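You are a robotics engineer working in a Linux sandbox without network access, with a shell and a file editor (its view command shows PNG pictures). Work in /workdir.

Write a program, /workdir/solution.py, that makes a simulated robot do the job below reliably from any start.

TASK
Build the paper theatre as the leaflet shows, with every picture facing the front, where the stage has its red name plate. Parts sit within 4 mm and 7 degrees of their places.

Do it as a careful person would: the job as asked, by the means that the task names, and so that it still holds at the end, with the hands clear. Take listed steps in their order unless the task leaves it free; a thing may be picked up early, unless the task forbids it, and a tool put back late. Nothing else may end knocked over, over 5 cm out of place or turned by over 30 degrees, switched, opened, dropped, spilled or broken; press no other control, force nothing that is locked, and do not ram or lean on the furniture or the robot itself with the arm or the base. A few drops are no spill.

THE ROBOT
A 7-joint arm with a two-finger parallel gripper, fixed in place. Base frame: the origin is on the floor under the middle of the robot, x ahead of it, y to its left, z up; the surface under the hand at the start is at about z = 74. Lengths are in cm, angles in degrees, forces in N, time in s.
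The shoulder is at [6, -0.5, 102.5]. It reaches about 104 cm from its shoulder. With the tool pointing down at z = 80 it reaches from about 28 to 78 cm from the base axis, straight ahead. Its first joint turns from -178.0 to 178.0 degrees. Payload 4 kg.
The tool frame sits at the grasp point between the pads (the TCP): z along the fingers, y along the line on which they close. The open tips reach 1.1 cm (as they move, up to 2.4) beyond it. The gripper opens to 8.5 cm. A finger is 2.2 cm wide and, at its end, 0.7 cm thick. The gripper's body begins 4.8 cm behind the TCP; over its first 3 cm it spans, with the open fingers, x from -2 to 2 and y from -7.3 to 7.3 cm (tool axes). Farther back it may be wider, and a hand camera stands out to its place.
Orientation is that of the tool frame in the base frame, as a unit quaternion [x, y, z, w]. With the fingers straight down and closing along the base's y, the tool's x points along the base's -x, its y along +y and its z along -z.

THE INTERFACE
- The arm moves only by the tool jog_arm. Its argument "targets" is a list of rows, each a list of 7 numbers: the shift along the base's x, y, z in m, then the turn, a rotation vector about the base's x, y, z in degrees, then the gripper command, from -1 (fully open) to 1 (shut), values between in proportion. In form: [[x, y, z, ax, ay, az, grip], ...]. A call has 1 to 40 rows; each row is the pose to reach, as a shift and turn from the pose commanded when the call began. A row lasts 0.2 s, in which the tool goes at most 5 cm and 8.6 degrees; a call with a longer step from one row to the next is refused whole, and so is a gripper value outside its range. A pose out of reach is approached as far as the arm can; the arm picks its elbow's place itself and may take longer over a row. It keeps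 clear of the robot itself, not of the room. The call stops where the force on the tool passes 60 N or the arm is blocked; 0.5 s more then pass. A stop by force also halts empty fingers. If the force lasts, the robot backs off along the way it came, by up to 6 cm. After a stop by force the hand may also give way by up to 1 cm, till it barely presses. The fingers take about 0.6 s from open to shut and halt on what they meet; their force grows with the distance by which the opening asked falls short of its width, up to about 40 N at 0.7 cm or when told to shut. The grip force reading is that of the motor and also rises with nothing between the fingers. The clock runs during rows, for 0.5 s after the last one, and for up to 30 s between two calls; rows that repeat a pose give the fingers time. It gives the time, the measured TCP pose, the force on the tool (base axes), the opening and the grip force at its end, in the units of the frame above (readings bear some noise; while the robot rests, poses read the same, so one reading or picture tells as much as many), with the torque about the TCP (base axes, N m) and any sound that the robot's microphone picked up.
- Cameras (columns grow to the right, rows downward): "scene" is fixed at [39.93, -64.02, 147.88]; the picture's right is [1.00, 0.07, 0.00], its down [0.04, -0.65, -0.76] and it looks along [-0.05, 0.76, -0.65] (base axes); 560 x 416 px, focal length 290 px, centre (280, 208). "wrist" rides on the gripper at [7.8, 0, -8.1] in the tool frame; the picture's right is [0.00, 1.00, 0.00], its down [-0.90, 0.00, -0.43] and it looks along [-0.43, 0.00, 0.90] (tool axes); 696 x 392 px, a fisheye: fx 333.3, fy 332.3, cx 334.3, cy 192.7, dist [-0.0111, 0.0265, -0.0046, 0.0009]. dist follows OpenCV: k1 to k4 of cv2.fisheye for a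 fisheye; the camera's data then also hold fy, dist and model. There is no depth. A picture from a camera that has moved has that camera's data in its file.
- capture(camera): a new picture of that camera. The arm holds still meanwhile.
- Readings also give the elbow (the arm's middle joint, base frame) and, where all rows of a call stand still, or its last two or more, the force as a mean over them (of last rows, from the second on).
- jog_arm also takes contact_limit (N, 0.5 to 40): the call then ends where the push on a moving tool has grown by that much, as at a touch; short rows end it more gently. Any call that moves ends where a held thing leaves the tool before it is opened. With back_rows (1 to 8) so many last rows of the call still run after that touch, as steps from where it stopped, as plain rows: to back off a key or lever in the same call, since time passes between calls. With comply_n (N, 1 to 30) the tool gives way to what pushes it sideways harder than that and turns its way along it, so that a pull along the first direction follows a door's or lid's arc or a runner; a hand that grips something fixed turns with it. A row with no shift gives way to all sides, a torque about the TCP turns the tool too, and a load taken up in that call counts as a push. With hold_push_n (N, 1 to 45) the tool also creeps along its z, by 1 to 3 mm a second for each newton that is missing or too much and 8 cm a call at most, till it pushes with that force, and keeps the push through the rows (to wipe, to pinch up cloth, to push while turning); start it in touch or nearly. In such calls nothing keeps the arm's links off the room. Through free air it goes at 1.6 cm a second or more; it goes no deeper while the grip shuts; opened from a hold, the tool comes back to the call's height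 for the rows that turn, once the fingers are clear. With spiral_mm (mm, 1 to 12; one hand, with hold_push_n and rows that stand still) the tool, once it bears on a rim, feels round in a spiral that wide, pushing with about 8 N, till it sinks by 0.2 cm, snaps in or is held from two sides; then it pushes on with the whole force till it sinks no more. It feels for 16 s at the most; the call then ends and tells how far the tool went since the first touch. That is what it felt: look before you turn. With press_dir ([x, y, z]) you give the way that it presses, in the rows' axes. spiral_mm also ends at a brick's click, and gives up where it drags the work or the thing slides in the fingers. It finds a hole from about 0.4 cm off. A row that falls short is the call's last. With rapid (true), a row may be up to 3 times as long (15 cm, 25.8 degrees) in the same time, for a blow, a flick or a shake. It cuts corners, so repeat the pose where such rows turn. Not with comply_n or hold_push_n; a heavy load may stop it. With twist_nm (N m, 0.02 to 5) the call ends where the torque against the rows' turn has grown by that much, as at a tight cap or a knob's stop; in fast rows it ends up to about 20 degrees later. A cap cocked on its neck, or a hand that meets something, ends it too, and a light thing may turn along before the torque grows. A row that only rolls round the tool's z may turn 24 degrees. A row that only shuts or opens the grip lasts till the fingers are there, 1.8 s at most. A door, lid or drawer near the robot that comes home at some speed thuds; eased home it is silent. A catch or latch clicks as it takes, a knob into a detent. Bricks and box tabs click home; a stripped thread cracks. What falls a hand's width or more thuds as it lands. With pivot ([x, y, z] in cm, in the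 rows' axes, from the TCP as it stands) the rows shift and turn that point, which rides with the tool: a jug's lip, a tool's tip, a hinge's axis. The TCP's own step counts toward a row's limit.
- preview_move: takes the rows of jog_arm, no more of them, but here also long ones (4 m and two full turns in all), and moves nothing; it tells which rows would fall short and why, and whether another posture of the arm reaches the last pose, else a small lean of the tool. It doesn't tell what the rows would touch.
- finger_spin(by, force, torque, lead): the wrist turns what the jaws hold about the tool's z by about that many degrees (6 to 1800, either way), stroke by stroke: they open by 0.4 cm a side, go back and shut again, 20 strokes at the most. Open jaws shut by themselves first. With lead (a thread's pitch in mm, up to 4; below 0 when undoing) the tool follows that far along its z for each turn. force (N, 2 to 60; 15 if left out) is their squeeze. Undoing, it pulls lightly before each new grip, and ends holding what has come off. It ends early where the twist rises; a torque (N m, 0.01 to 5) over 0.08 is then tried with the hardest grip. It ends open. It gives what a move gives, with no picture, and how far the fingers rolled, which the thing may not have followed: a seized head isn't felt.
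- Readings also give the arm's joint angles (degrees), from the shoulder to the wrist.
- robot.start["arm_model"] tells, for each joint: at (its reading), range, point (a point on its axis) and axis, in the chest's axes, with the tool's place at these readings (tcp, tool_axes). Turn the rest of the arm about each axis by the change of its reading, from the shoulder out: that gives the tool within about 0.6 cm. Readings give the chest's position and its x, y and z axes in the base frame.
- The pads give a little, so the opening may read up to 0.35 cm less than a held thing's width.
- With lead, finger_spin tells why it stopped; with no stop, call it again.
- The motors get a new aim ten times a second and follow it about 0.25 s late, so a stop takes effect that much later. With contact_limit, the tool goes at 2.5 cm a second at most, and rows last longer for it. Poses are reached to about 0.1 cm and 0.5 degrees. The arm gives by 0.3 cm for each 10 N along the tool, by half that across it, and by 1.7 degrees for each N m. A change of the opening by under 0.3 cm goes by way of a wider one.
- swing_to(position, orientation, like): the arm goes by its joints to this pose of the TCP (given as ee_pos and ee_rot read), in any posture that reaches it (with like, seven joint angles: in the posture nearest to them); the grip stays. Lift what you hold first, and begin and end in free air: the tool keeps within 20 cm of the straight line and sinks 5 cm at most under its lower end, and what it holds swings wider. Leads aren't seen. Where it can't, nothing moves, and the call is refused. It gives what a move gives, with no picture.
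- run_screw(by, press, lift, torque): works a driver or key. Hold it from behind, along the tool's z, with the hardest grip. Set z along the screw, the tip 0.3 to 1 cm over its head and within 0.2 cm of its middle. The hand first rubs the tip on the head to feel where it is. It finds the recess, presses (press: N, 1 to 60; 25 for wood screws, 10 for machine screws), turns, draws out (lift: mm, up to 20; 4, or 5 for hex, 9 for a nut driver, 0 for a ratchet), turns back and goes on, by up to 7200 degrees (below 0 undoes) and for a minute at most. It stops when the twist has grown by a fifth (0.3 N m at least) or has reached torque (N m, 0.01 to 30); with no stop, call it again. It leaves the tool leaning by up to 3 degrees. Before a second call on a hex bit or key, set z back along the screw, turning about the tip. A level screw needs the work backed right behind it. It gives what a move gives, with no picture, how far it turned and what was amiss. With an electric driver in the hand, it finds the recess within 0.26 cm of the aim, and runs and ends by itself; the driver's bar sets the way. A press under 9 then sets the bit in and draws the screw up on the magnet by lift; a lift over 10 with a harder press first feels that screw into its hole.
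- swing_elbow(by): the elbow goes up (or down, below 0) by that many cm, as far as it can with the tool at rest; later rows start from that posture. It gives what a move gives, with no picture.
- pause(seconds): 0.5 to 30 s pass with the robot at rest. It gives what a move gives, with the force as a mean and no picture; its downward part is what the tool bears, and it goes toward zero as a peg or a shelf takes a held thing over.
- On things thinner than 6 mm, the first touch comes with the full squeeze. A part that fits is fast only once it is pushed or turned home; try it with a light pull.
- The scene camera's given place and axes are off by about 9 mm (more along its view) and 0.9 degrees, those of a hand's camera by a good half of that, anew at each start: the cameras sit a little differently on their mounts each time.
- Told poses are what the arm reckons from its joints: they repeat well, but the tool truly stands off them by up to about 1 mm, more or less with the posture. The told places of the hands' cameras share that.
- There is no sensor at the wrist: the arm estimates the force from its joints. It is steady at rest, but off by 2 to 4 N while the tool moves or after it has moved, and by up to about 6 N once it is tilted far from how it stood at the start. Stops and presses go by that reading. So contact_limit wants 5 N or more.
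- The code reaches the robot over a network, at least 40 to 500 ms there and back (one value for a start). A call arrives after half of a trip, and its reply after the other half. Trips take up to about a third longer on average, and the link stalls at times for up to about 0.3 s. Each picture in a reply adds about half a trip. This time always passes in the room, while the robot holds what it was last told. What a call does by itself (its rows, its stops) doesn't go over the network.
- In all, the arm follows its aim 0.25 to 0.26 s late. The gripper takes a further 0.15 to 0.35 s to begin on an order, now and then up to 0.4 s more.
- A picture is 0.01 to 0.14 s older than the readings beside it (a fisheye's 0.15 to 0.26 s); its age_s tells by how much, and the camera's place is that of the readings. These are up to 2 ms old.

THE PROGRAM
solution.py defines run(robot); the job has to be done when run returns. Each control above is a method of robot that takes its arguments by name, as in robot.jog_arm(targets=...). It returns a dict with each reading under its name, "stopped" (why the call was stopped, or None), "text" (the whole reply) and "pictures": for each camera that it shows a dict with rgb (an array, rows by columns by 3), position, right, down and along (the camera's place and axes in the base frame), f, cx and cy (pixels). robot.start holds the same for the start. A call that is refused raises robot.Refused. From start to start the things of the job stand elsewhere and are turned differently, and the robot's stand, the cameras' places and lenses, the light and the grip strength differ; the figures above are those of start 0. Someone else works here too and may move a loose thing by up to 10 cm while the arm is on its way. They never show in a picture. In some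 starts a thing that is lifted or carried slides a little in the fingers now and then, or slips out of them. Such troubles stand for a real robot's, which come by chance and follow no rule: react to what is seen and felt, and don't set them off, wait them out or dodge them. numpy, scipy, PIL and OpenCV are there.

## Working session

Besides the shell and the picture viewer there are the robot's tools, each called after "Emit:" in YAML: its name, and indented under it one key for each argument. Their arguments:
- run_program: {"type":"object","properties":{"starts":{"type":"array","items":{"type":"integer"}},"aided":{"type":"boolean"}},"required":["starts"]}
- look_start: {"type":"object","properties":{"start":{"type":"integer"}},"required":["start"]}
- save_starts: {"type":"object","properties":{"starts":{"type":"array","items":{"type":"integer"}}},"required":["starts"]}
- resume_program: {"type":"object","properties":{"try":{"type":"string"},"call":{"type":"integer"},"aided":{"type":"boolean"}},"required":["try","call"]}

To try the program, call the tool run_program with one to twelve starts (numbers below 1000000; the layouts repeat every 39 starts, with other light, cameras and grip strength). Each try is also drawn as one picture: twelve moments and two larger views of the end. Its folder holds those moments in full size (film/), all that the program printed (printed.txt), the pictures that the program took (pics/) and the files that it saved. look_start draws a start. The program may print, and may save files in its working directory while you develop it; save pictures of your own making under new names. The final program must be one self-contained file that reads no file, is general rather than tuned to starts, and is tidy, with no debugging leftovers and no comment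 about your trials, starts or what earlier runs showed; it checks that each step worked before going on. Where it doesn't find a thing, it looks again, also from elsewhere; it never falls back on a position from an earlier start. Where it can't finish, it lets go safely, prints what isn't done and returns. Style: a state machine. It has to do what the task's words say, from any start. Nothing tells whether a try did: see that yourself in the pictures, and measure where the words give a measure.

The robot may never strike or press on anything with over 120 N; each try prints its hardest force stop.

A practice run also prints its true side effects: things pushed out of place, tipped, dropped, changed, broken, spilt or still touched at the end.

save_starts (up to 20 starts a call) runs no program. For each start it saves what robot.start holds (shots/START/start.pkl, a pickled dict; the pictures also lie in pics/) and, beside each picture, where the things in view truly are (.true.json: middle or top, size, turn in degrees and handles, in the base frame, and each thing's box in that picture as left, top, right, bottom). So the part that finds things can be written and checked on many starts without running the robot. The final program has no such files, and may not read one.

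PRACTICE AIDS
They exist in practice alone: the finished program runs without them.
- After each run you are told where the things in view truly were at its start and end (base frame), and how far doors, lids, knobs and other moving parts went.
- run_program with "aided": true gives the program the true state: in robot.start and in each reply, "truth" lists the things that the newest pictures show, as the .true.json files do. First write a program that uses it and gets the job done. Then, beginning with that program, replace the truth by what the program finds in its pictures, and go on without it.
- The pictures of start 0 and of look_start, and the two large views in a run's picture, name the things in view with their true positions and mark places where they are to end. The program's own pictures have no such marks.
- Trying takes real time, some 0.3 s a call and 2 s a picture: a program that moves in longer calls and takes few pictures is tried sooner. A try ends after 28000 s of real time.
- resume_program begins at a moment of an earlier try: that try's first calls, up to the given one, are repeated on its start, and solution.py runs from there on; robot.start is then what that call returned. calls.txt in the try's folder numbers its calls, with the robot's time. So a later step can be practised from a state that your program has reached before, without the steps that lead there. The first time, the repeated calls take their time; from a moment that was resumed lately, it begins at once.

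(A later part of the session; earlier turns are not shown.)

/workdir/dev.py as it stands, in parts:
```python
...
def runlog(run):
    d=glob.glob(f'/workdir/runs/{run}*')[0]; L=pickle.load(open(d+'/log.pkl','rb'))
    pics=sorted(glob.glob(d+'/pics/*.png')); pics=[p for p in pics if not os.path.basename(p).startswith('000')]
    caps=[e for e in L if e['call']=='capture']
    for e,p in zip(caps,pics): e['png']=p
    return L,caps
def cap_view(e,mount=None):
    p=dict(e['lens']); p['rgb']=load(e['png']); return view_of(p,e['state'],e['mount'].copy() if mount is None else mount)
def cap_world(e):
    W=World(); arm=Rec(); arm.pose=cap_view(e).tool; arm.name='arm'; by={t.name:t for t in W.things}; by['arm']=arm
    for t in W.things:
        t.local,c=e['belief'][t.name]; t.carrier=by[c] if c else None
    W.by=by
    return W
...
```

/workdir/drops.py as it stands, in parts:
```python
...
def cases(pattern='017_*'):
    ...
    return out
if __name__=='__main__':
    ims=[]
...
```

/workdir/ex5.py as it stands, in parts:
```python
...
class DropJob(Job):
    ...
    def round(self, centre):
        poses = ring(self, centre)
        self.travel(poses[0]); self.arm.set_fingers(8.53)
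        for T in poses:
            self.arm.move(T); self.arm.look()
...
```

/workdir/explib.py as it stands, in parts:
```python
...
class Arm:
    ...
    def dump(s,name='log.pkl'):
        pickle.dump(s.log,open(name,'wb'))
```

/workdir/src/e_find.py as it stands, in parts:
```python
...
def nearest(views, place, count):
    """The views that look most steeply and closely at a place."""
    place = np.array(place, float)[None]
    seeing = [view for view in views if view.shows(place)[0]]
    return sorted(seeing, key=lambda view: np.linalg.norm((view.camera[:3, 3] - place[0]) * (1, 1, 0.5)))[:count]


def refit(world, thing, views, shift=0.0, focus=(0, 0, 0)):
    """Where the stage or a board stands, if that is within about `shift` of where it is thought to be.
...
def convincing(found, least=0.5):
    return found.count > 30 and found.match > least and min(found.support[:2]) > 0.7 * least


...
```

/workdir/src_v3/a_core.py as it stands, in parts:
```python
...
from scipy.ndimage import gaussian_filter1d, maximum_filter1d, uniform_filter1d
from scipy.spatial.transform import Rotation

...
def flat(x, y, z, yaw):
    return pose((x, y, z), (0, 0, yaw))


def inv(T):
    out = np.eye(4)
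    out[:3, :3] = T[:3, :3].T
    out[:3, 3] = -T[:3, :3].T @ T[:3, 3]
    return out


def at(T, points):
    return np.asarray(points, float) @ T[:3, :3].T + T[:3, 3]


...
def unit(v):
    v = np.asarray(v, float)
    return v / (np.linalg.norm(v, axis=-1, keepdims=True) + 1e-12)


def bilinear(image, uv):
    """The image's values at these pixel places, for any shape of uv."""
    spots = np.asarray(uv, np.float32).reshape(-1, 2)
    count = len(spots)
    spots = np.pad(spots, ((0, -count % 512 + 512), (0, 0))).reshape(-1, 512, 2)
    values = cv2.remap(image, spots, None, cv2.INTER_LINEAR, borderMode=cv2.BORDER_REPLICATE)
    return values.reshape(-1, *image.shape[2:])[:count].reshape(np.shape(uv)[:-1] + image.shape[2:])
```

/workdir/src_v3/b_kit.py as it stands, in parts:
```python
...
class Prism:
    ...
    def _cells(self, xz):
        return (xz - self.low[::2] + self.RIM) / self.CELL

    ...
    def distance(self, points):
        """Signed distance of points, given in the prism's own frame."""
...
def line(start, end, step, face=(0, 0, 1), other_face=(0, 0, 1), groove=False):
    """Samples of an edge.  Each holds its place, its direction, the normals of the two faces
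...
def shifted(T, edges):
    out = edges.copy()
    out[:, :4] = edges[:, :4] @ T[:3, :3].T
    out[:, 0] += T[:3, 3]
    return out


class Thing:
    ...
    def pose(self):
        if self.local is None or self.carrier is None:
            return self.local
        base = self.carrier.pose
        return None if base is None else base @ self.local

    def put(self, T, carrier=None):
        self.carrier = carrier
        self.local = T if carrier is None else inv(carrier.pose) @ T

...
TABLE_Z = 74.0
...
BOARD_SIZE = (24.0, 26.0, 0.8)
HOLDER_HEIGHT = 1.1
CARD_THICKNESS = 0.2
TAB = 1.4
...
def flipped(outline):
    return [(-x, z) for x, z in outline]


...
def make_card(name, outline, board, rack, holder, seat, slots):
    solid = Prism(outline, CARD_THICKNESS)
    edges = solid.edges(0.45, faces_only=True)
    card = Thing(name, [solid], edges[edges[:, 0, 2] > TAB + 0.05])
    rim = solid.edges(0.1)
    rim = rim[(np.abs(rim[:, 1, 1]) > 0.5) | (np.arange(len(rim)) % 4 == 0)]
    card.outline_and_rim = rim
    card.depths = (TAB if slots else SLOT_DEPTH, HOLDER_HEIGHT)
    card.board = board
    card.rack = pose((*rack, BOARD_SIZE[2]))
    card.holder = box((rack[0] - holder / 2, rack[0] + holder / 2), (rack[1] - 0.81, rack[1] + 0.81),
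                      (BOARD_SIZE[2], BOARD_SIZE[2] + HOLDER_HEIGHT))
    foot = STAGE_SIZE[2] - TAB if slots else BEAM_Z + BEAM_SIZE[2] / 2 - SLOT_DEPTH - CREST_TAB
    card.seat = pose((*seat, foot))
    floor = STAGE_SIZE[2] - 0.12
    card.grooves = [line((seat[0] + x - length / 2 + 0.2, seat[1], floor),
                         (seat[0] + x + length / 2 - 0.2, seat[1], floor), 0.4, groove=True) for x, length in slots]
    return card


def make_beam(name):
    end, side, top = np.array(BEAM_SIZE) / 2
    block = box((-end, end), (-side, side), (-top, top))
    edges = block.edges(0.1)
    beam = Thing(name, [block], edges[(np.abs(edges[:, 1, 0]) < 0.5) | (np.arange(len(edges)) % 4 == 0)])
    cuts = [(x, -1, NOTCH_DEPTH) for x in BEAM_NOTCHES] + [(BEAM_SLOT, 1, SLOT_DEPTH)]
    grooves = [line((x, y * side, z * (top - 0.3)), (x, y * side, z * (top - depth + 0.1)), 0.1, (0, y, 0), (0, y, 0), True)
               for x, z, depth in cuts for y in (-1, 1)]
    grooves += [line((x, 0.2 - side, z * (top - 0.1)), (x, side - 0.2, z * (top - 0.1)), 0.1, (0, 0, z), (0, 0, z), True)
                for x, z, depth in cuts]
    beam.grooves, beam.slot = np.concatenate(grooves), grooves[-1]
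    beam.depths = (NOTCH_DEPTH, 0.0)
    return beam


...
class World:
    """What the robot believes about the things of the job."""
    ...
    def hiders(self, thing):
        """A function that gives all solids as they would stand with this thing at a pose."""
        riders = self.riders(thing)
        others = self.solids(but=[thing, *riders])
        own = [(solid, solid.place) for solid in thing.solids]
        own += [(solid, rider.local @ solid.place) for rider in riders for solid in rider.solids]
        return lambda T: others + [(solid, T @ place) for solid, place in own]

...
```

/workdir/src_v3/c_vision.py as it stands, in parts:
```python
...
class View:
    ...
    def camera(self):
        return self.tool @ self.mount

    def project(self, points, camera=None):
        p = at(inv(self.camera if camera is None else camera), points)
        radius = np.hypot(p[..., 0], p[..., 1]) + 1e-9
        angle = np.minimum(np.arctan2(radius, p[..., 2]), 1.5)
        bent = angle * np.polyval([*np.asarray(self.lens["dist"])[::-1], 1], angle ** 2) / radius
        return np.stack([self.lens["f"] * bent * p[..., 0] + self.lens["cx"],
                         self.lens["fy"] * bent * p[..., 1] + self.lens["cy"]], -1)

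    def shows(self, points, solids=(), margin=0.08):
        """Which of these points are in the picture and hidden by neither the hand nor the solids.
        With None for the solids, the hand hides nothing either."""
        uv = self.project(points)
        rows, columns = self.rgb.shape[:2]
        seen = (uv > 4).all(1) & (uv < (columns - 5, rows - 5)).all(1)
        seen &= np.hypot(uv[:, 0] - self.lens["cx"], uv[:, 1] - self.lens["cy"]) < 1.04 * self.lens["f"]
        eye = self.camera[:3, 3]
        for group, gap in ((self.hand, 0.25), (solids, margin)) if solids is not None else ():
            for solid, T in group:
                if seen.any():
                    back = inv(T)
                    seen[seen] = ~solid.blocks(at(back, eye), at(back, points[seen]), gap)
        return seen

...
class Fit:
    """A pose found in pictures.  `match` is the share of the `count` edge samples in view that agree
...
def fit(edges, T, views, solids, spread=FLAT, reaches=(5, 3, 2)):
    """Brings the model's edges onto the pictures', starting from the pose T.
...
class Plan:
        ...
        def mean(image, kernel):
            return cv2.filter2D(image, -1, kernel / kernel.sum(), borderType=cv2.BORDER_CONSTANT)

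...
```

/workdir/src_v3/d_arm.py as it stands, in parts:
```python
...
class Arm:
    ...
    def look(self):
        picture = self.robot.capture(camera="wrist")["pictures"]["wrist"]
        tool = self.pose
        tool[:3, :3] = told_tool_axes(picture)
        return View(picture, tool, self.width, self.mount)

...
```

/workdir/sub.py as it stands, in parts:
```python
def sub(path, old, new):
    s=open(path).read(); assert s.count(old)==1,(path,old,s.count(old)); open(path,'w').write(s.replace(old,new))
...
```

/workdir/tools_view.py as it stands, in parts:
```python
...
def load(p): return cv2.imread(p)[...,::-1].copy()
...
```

View /workdir/v/a.png

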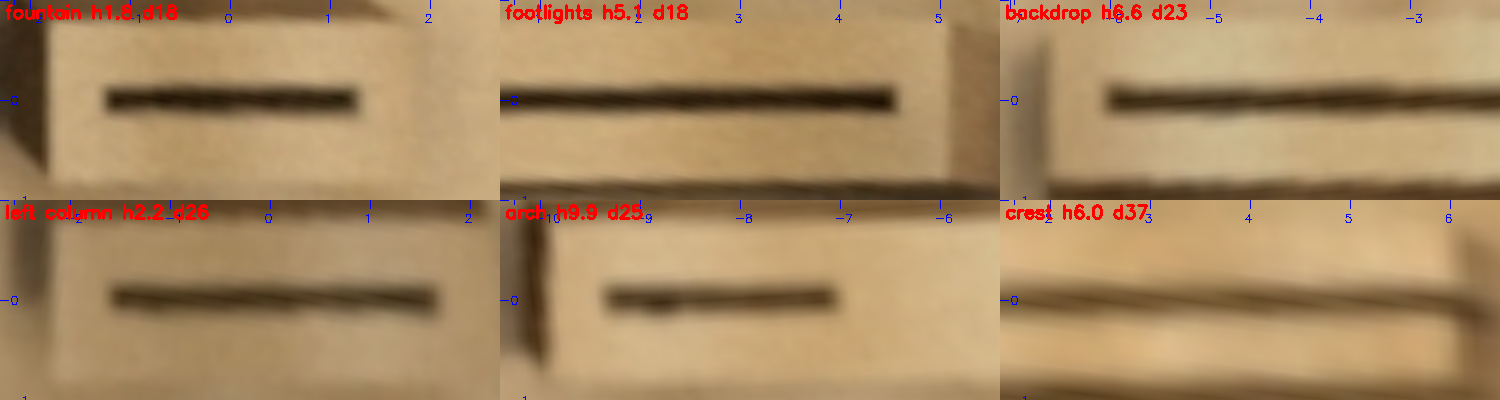

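```bash
cd /workdir && export OMP_NUM_THREADS=1 OPENBLAS_NUM_THREADS=1
python3 - <<'E'
from sub import *
sub('src/a_core.py','from scipy.spatial.transform','from scipy.spatial import cKDTree\nfrom scipy.spatial.transform')
sub('src/c_vision.py','''    def shows(self''','''    def rays(self, uv):
        """The directions, in the base frame, in which these pixels look."""
        spot = (uv - (self.lens["cx"], self.lens["cy"])) / (self.lens["f"], self.lens["fy"])
        angles = np.linspace(0, 1.5, 300)
        bent = angles * np.polyval([*np.asarray(self.lens["dist"])[::-1], 1], angles ** 2)
        angle = np.interp(np.linalg.norm(spot, axis=-1, keepdims=True), bent, angles)
        return np.concatenate([unit(spot) * np.sin(angle), np.cos(angle)], -1) @ self.camera[:3, :3].T

    def shows(self''')
sub('src/b_kit.py','''    rim = solid.edges(0.1)
    rim = rim[(np.abs(rim[:, 1, 1]) > 0.5) | (np.arange(len(rim)) % 4 == 0)]
    card.outline_and_rim = rim
''','''    card.outline = solid.edges(0.3, faces_only=True)
    card.faces = [pose((0, side * CARD_THICKNESS / 2, 0), (-90 * side, 0, 0)) for side in (-1, 1)]
''')
sub('src/b_kit.py','''    beam.depths =''','''    beam.outline = block.edges(0.3)
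    beam.faces = [pose((0, 0, top)), pose((0, -side, 0), (90, 0, 0))]
    beam.depths =''')
sub('src/b_kit.py','''    card.grooves = [''','''    top = BOARD_SIZE[2] + HOLDER_HEIGHT - 0.03
    card.rack_grooves = [line((rack[0] + x - length / 2, rack[1], top), (rack[0] + x + length / 2, rack[1], top), 0.4, groove=True)
                         for x, length in slots or [(0, holder)]]
    card.grooves = [''')
E
cat > src/e_stray.py <<'E'


# ------------------------------------------------------------------ finding a part that has fallen, in any pose


class EdgeMap:
    """How near each pixel of a view is to an edge, and the plane in which that edge is seen."""

    def __init__(self, view):
        smooth = cv2.GaussianBlur(np.sqrt(view.rgb) * 14, (0, 0), 0.9)
        across, down = (cv2.Sobel(smooth, -1, *order) for order in ((1, 0), (0, 1)))
        edges = cv2.Canny(np.int16(8 * across), np.int16(8 * down), 8 * 9, 8 * 16, L2gradient=True)
        xx, xy, yy = (cv2.GaussianBlur(part.sum(2), (0, 0), 1.2) for part in (across ** 2, across * down, down ** 2))
        slope = np.arctan2(2 * xy, xx - yy) / 2
        uv = np.stack(np.meshgrid(*map(np.arange, edges.shape[::-1])), -1).astype(float)
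        self.view, self.rays = view, view.rays(uv)
        self.planes = unit(np.cross(self.rays, view.rays(uv + np.stack([-np.sin(slope), np.cos(slope)], -1))))
        self.pixels = np.argwhere(edges)
        self.nearness = np.exp(-0.5 * (cv2.distanceTransform(255 - edges, cv2.DIST_L2, 3) / 0.9) ** 2)
        self.nearness[[0, -1]] = self.nearness[:, [0, -1]] = 0

    def sample(self, points):
        uv = np.clip(self.view.project(points), 0, np.array(self.nearness.shape[::-1]) - 1)
        column, row = np.moveaxis(np.round(uv).astype(int), -1, 0)
        return bilinear(self.nearness, uv), self.planes[row, column]


def triangulate(own, others, centre, radius):
    """For the edge pixels of one view, the places where the other views agree, and the edges' directions there."""
    eye, (rows, columns) = own.view.camera[:3, 3], own.pixels[::2].T
    rays, planes = own.rays[rows, columns], own.planes[rows, columns]
    heights = np.arange(TABLE_Z - 0.3, TABLE_Z + 18, 0.1)
    points = eye + rays[:, None] * ((heights - eye[2]) / np.minimum(rays[:, 2:], -0.05))[..., None]
    near = (np.linalg.norm(points[..., :2] - centre, axis=-1) < radius).any(1)
    points, rays, planes = points[near], rays[near], planes[near]
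    axes = np.stack([rays, np.cross(planes, rays)], 1)
    weights, normals = [], []
    for other in others:
        nearness, normal = other.sample(points)
        normal = normal @ axes.transpose(0, 2, 1)
        weights.append(nearness)
        normals.append(normal[..., 0] + 1j * normal[..., 1])
    weights, normals = np.array(weights), np.array(normals)
    across = np.exp(0.5j * np.angle((weights * normals ** 2).sum(0)))
    votes = (weights * np.exp(-0.5 * ((normals / across).imag / 0.15) ** 2)).sum(0)
    row, best = np.arange(len(points)), gaussian_filter1d(votes, 1.0, axis=1).argmax(1)
    along = 1j * across[row, best]
    directions = along.real[:, None] * axes[:, 0] + along.imag[:, None] * axes[:, 1]
    agreed = votes[row, best] > 1.0 + 0.2 * len(others)
    return points[row, best][agreed], directions[agreed]


def stray_edges(world, views, centre, radius):
    """Places and directions of the edges round a place that belong to no known thing, with their weights."""
    maps = [EdgeMap(view) for view in views]
    found = [triangulate(own, [other for other in maps if other is not own], centre, radius) for own in maps]
    seen_by = np.repeat(np.arange(len(maps)), [len(points) for points, _ in found])
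    points, directions = map(np.concatenate, zip(*found))
    witnesses = sum(np.isfinite(cKDTree(own).query(points, distance_upper_bound=0.25)[0]) for own, _ in found)
    keep = (witnesses >= 3) & (np.linalg.norm(points[:, :2] - centre, axis=1) < radius)
    slabs = [world.stage, *world.boards.values()]
    for solid, T in world.solids(but=slabs):
        keep[keep] = solid.distance(at(inv(T), points[keep])) > 0.3
    known = [shifted(slab.pose, slab.edges) for slab in slabs]
    known += [shifted(slab.pose, groove) for card in world.cards
              for slab, grooves in ((world.stage, card.grooves), (card.board, card.rack_grooves)) for groove in grooves]
    known = np.concatenate(known)
    places = np.concatenate([known[:, 0] + step * known[:, 1] for step in (-0.2, 0, 0.2)])
    gaps, index = cKDTree(places).query(points)
    keep &= (gaps > 0.35) | (np.abs((directions * known[index % len(known), 1]).sum(1)) < 0.8)
    points, directions = points[keep], directions[keep]
    return points, directions, 1 / cKDTree(points).query_ball_point(points, 0.4, return_length=True)


def stray_planes(points, directions, weights, size, count):
    """Frames, with z upward, of the planes that hold most of these edges within a part's size; and which they hold."""
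    rng, tree = np.random.default_rng(0), cKDTree(points)
    seeds = rng.choice(len(points), 1500, p=weights / weights.sum())
    partners = [rng.choice(near) for near in tree.query_ball_point(points[seeds], size)]
    normals = unit(np.cross(directions[seeds], points[partners] - points[seeds]))
    normals[::8] = (0, 0, 1)
    holds = lambda origin, normal: ((np.abs((points - origin) @ normal) < 0.22) & (np.abs(directions @ normal) < 0.4)
                                    & (np.linalg.norm(points - origin, axis=1) < size) & normal.any())
    members, left = np.array([holds(*plane) for plane in zip(points[seeds], normals)]), weights.copy()
    for _ in range(count):
        best = (members @ left).argmax()
        held = members[best]
        left[held] *= 0.3
        if held.sum() > 8:
            origin = np.average(points[held], 0, weights[held])
            axes = np.linalg.svd((points[held] - origin) * np.sqrt(weights[held, None]), full_matrices=False)[2]
            normal = axes[2] * np.copysign(1, axes[2, 2])
            frame = pose(origin)
            frame[:3, :3] = np.array([axes[0], np.cross(normal, axes[0]), normal]).T
            yield frame, holds(origin, normal)


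def lay_outline(thing, face, frame, points, directions, weights):
    """The pose with this face of a thing in a plane, at which its outline covers most of the edges there."""
    outline = shifted(inv(face), thing.outline)
    outline = outline[(np.abs(outline[:, 0, 2]) < 0.01) & (np.abs(outline[:, 1, 2]) < 0.5)]
    model, tangents = (outline[:, :2, :2] @ (1, 1j)).T
    places, headings = at(inv(frame), points)[:, :2] @ (1, 1j), directions @ frame[:3, :2] @ (1, 1j)
    size, cell = np.abs(model - model.mean()).max(), 0.2
    reach = np.abs(places).max() + np.abs(model).max() + 1
    cells, best = int(2 * reach / cell), (0, None)
    for angle in np.linspace(0, 360, int(14 * size) + 20, endpoint=False):
        turn = np.exp(1j * np.radians(angle))
        i, j = np.nonzero(np.abs((headings[:, None] / (turn * tangents)).imag) < 0.35)
        origins = (places[i] - turn * model[j] + reach * (1 + 1j)) / cell
        votes = np.bincount(origins.imag.astype(int) * cells + origins.real.astype(int), weights[i], cells ** 2)
        _, most, _, spot = cv2.minMaxLoc(cv2.GaussianBlur(votes.reshape(cells, cells).astype(np.float32), (5, 5), 1.0))
        if most > best[0]:
            best = most, frame @ flat(*((np.array(spot) + 0.5) * cell - reach), 0, angle) @ inv(face)
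    return best[1]


def turned_to_show(card, found, views, solids):
    """Turns a card with two like halves so that its picture is on the side where the views show it."""
    solid = card.solids[0]
    spots = np.array(list(product(np.arange(solid.low[0], solid.high[0], 0.25), [0], np.arange(TAB, solid.high[2], 0.25))))
    spots, gaudy = at(found.pose, spots[solid.distance(spots + (0, CARD_THICKNESS, 0)) < 0.11]), []
    for view in views:
        side = unit(view.camera[:3, 3] - spots.mean(0)) @ -found.pose[:3, 1]
        seen = view.shows(spots, solids(found.pose))
        if seen.sum() > 10:
            colours = np.log(view.colours(spots[seen]) / view.white + 0.05)
            gaudy.append(side * seen.sum() * (np.clip(np.median(np.ptp(colours, axis=1)), 0, 0.4) - 0.2))
    if card.symmetric and sum(gaudy) < 0:
        found.pose = found.pose @ pose(turn=(0, 0, 180))
    return found


FREE = (1.0, 1.0, 1.0, 8.0, 8.0, 8.0)


def find_stray(world, thing, views, centre, radius=22.0):
    """Searches views from all round a place for a part in any pose."""
    points, directions, weights = stray_edges(world, views, centre, radius)
    solid, solids, best, merit = thing.solids[0], world.hiders(thing), Fit(None), 0
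    if len(points) < 20:
        return best
    for frame, held in stray_planes(points, directions, weights, np.linalg.norm(solid.high - solid.low), 12):
        for face in thing.faces if held.any() else ():
            T = lay_outline(thing, face, frame, points[held], directions[held], weights[held])
            found = fit(thing.outline, T, views, solids, FREE, (4, 3, 2, 2))
            explained = weights @ (np.abs(solid.distance(at(inv(found.pose @ solid.place), points))) < 0.2)
            if found.count > 40 and found.match * np.sqrt(explained) > merit:
                best, merit = found, found.match * np.sqrt(explained)
    if not merit:
        return best
    return (turned_right if thing in world.beams else turned_to_show)(thing, best, views, solids)
E
python3 - <<'E'
from sub import *
sub('src/b_kit.py','''    card.faces =''','''    card.symmetric = {*np.round(solid.outline, 3).view(complex).flat} == {*np.round(flipped(solid.outline), 3).view(complex).flat}
    card.faces =''')
E
cat > t26.py <<'E'
from drops import *
CS=cases(sys.argv[1]); pick=[int(a) for a in sys.argv[2:]] or range(len(CS)); ims=[]; prev={}
try: prev=pickle.load(open('strays.pkl','rb'))
except Exception: pass
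def scene(i):
    run,name,caps,t=CS[i]; W=cap_world(caps[0]); V=[cap_view(e) for e in caps]
    for j in range(i):
        if CS[j][0]==run and (run,CS[j][1]) in prev: W.by[CS[j][1]].put(prev[run,CS[j][1]])
    for s in (W.stage,*W.boards.values()):
        near=nearest(V,s.pose[:3,3],3)
        f=refit(W,s,near,0.8) if near else Fit(None)
        if convincing(f): s.put(f.pose)
    return W,V,W.by[name],np.mean([v.camera[:2,3] for v in V],0)
if __name__=='__main__':
  for i in pick:
    run,name,caps,t=CS[i]
    if not t or t['centre'][2]<70: continue
    W,V,th,centre=scene(i); t0=time.process_time(); f=find_stray(W,th,V,centre)
    if f.pose is None: print(i,name,'none'); continue
    c=at(f.pose,(th.solids[0].low+th.solids[0].high)/2); err=np.linalg.norm(c-t['centre']); tilt=np.degrees(np.arccos(f.pose[2,2]))
    print(i,name,'m%.2f n%d err %.2f tilt %.0f/%d front_z %.1f off %.0f cpu %.0f'%(f.match,f.count,err,tilt,t['tilt'],-f.pose[2,1],np.linalg.norm(centre-t['centre'][:2]),time.process_time()-t0),flush=True)
    if err<0.5: prev[run,name]=f.pose
  pickle.dump(prev,open('strays.pkl','wb'))
E
timeout 570 python3 t26.py '017_*'; python3 -c "
from dev import *
print([(c.name,c.symmetric) for c in World().cards])"
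```

```text
0 flower urn m0.62 n432 err 0.15 tilt 89/90 front_z -1.0 off 3 cpu 22
1 left tree m0.75 n573 err 0.14 tilt 88/88 front_z 1.0 off 10 cpu 23
3 arch m0.75 n1656 err 0.08 tilt 91/91 front_z -1.0 off 5 cpu 39
4 first beam m0.74 n767 err 0.15 tilt 1/0 front_z 0.0 off 3 cpu 8
5 second beam m0.77 n847 err 0.15 tilt 0/0 front_z -0.0 off 2 cpu 20
6 crest m0.72 n846 err 0.17 tilt 90/90 front_z -1.0 off 2 cpu 25
7 footlights m0.84 n756 err 0.13 tilt 90/90 front_z 1.0 off 2 cpu 18
8 right tree m0.83 n492 err 0.16 tilt 28/28 front_z 0.5 off 2 cpu 24
9 fountain m0.83 n304 err 0.17 tilt 68/67 front_z 0.0 off 3 cpu 19
11 flower urn m0.84 n417 err 0.07 tilt 75/75 front_z 1.0 off 3 cpu 17
12 footlights m0.88 n746 err 0.10 tilt 104/103 front_z 1.0 off 4 cpu 27
13 right tree m0.78 n464 err 0.11 tilt 13/13 front_z 0.2 off 2 cpu 28
14 first beam m0.84 n875 err 0.08 tilt 67/67 front_z -0.9 off 2 cpu 18
15 fountain m0.80 n254 err 0.12 tilt 74/74 front_z -0.0 off 3 cpu 14
16 armchair m0.75 n292 err 0.09 tilt 30/31 front_z 0.5 off 2 cpu 13
17 armchair m0.75 n360 err 0.18 tilt 90/90 front_z -1.0 off 3 cpu 16
[('fountain', True), ('armchair', True), ('flower urn', True), ('footlights', True), ('dancer', False), ('backdrop', True), ('left tree', False), ('right tree', False), ('left column', False), ('right column', False), ('arch', True), ('crest', True)]
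```

```bash
cd /workdir && export OMP_NUM_THREADS=1 OPENBLAS_NUM_THREADS=1
cat > t27.py <<'E'
from drops import *
from collections import defaultdict
R=defaultdict(list)
for run in ('017_start123','017_start126','017_start130','016_start80','016_start95','016_start106','016_start82'):
    L,C=runlog(run)
    for e in [e for e in C if e['tag'] in('round','verify')][::2]:
        W=cap_world(e); view=cap_view(e)
        for card in W.cards:
            if card.pose is None or not card.symmetric: continue
            solid=card.solids[0]
            spots = np.array(list(product(np.arange(solid.low[0], solid.high[0], 0.25), [0], np.arange(TAB, solid.high[2], 0.25))))
            spots=at(card.pose,spots[bilinear(solid.field,solid._cells(spots[:,::2]))<-0.25])
            side=unit(view.camera[:3,3]-spots.mean(0))@-card.pose[:3,1]
            seen=view.shows(spots,W.solids(but=[card]))
            if seen.mean()<0.4 or abs(side)<0.3: continue
            c=np.log(view.colours(spots[seen])/view.white+0.05); ch=c-c.mean(1,keepdims=True)
            R[card.name,side>0].append((np.median(np.ptp(c,axis=1)),np.linalg.norm(ch-np.median(ch,0),axis=1).mean(),np.median(np.abs(c[:,0]-2*c[:,1]+c[:,2])),np.median(np.abs(np.diff(c[:,1])))))
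for k in sorted(R): print(k,len(R[k]),*[np.percentile(np.array(R[k])[:,j],[0,10,90,100]).round(2) for j in range(4)])
E
timeout 570 python3 t27.py
```

```text
('arch', np.False_) 4 [0.23 0.23 0.31 0.32] [0.01 0.02 0.03 0.03] [0.03 0.03 0.04 0.04] [0.01 0.01 0.02 0.02]
('arch', np.True_) 10 [0.72 0.77 0.93 0.96] [0.14 0.15 0.21 0.23] [0.16 0.19 0.41 0.46] [0.05 0.05 0.07 0.08]
('armchair', np.False_) 7 [0.26 0.28 0.34 0.37] [0.01 0.01 0.03 0.03] [0.01 0.02 0.04 0.04] [0.01 0.02 0.02 0.03]
('armchair', np.True_) 18 [0.26 0.29 0.37 0.37] [0.07 0.08 0.11 0.15] [0.21 0.28 0.37 0.38] [0.03 0.04 0.06 0.1 ]
('backdrop', np.False_) 1 [0.25 0.25 0.25 0.25] [0.02 0.02 0.02 0.02] [0.04 0.04 0.04 0.04] [0.02 0.02 0.02 0.02]
('backdrop', np.True_) 16 [0.1  0.16 0.28 0.29] [0.12 0.13 0.15 0.16] [0.02 0.04 0.14 0.25] [0.02 0.02 0.03 0.04]
('crest', np.False_) 1 [0.27 0.27 0.27 0.27] [0.02 0.02 0.02 0.02] [0.03 0.03 0.03 0.03] [0.03 0.03 0.03 0.03]
('crest', np.True_) 13 [0.67 0.68 0.78 0.78] [0.07 0.08 0.11 0.12] [0.2  0.21 0.27 0.3 ] [0.05 0.05 0.11 0.11]
('flower urn', np.False_) 5 [0.24 0.26 0.42 0.51] [0.02 0.02 0.03 0.03] [0.03 0.04 0.07 0.08] [0.02 0.02 0.03 0.03]
('flower urn', np.True_) 13 [0.76 0.81 0.98 0.99] [0.09 0.1  0.13 0.14] [0.13 0.13 0.22 0.23] [0.04 0.05 0.11 0.12]
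('footlights', np.False_) 10 [0.32 0.33 0.41 0.44] [0.02 0.02 0.03 0.03] [0.02 0.03 0.04 0.05] [0.03 0.04 0.05 0.05]
('footlights', np.True_) 7 [0.32 0.33 0.46 0.49] [0.16 0.18 0.25 0.26] [0.07 0.07 0.14 0.15] [0.1  0.1  0.13 0.15]
('fountain', np.False_) 2 [0.29 0.31 0.47 0.5 ] [0.01 0.01 0.02 0.02] [0.03 0.03 0.05 0.05] [0.02 0.02 0.04 0.04]
('fountain', np.True_) 28 [0.13 0.14 0.23 0.26] [0.06 0.07 0.09 0.1 ] [0.1  0.13 0.19 0.21] [0.03 0.03 0.06 0.07]
```

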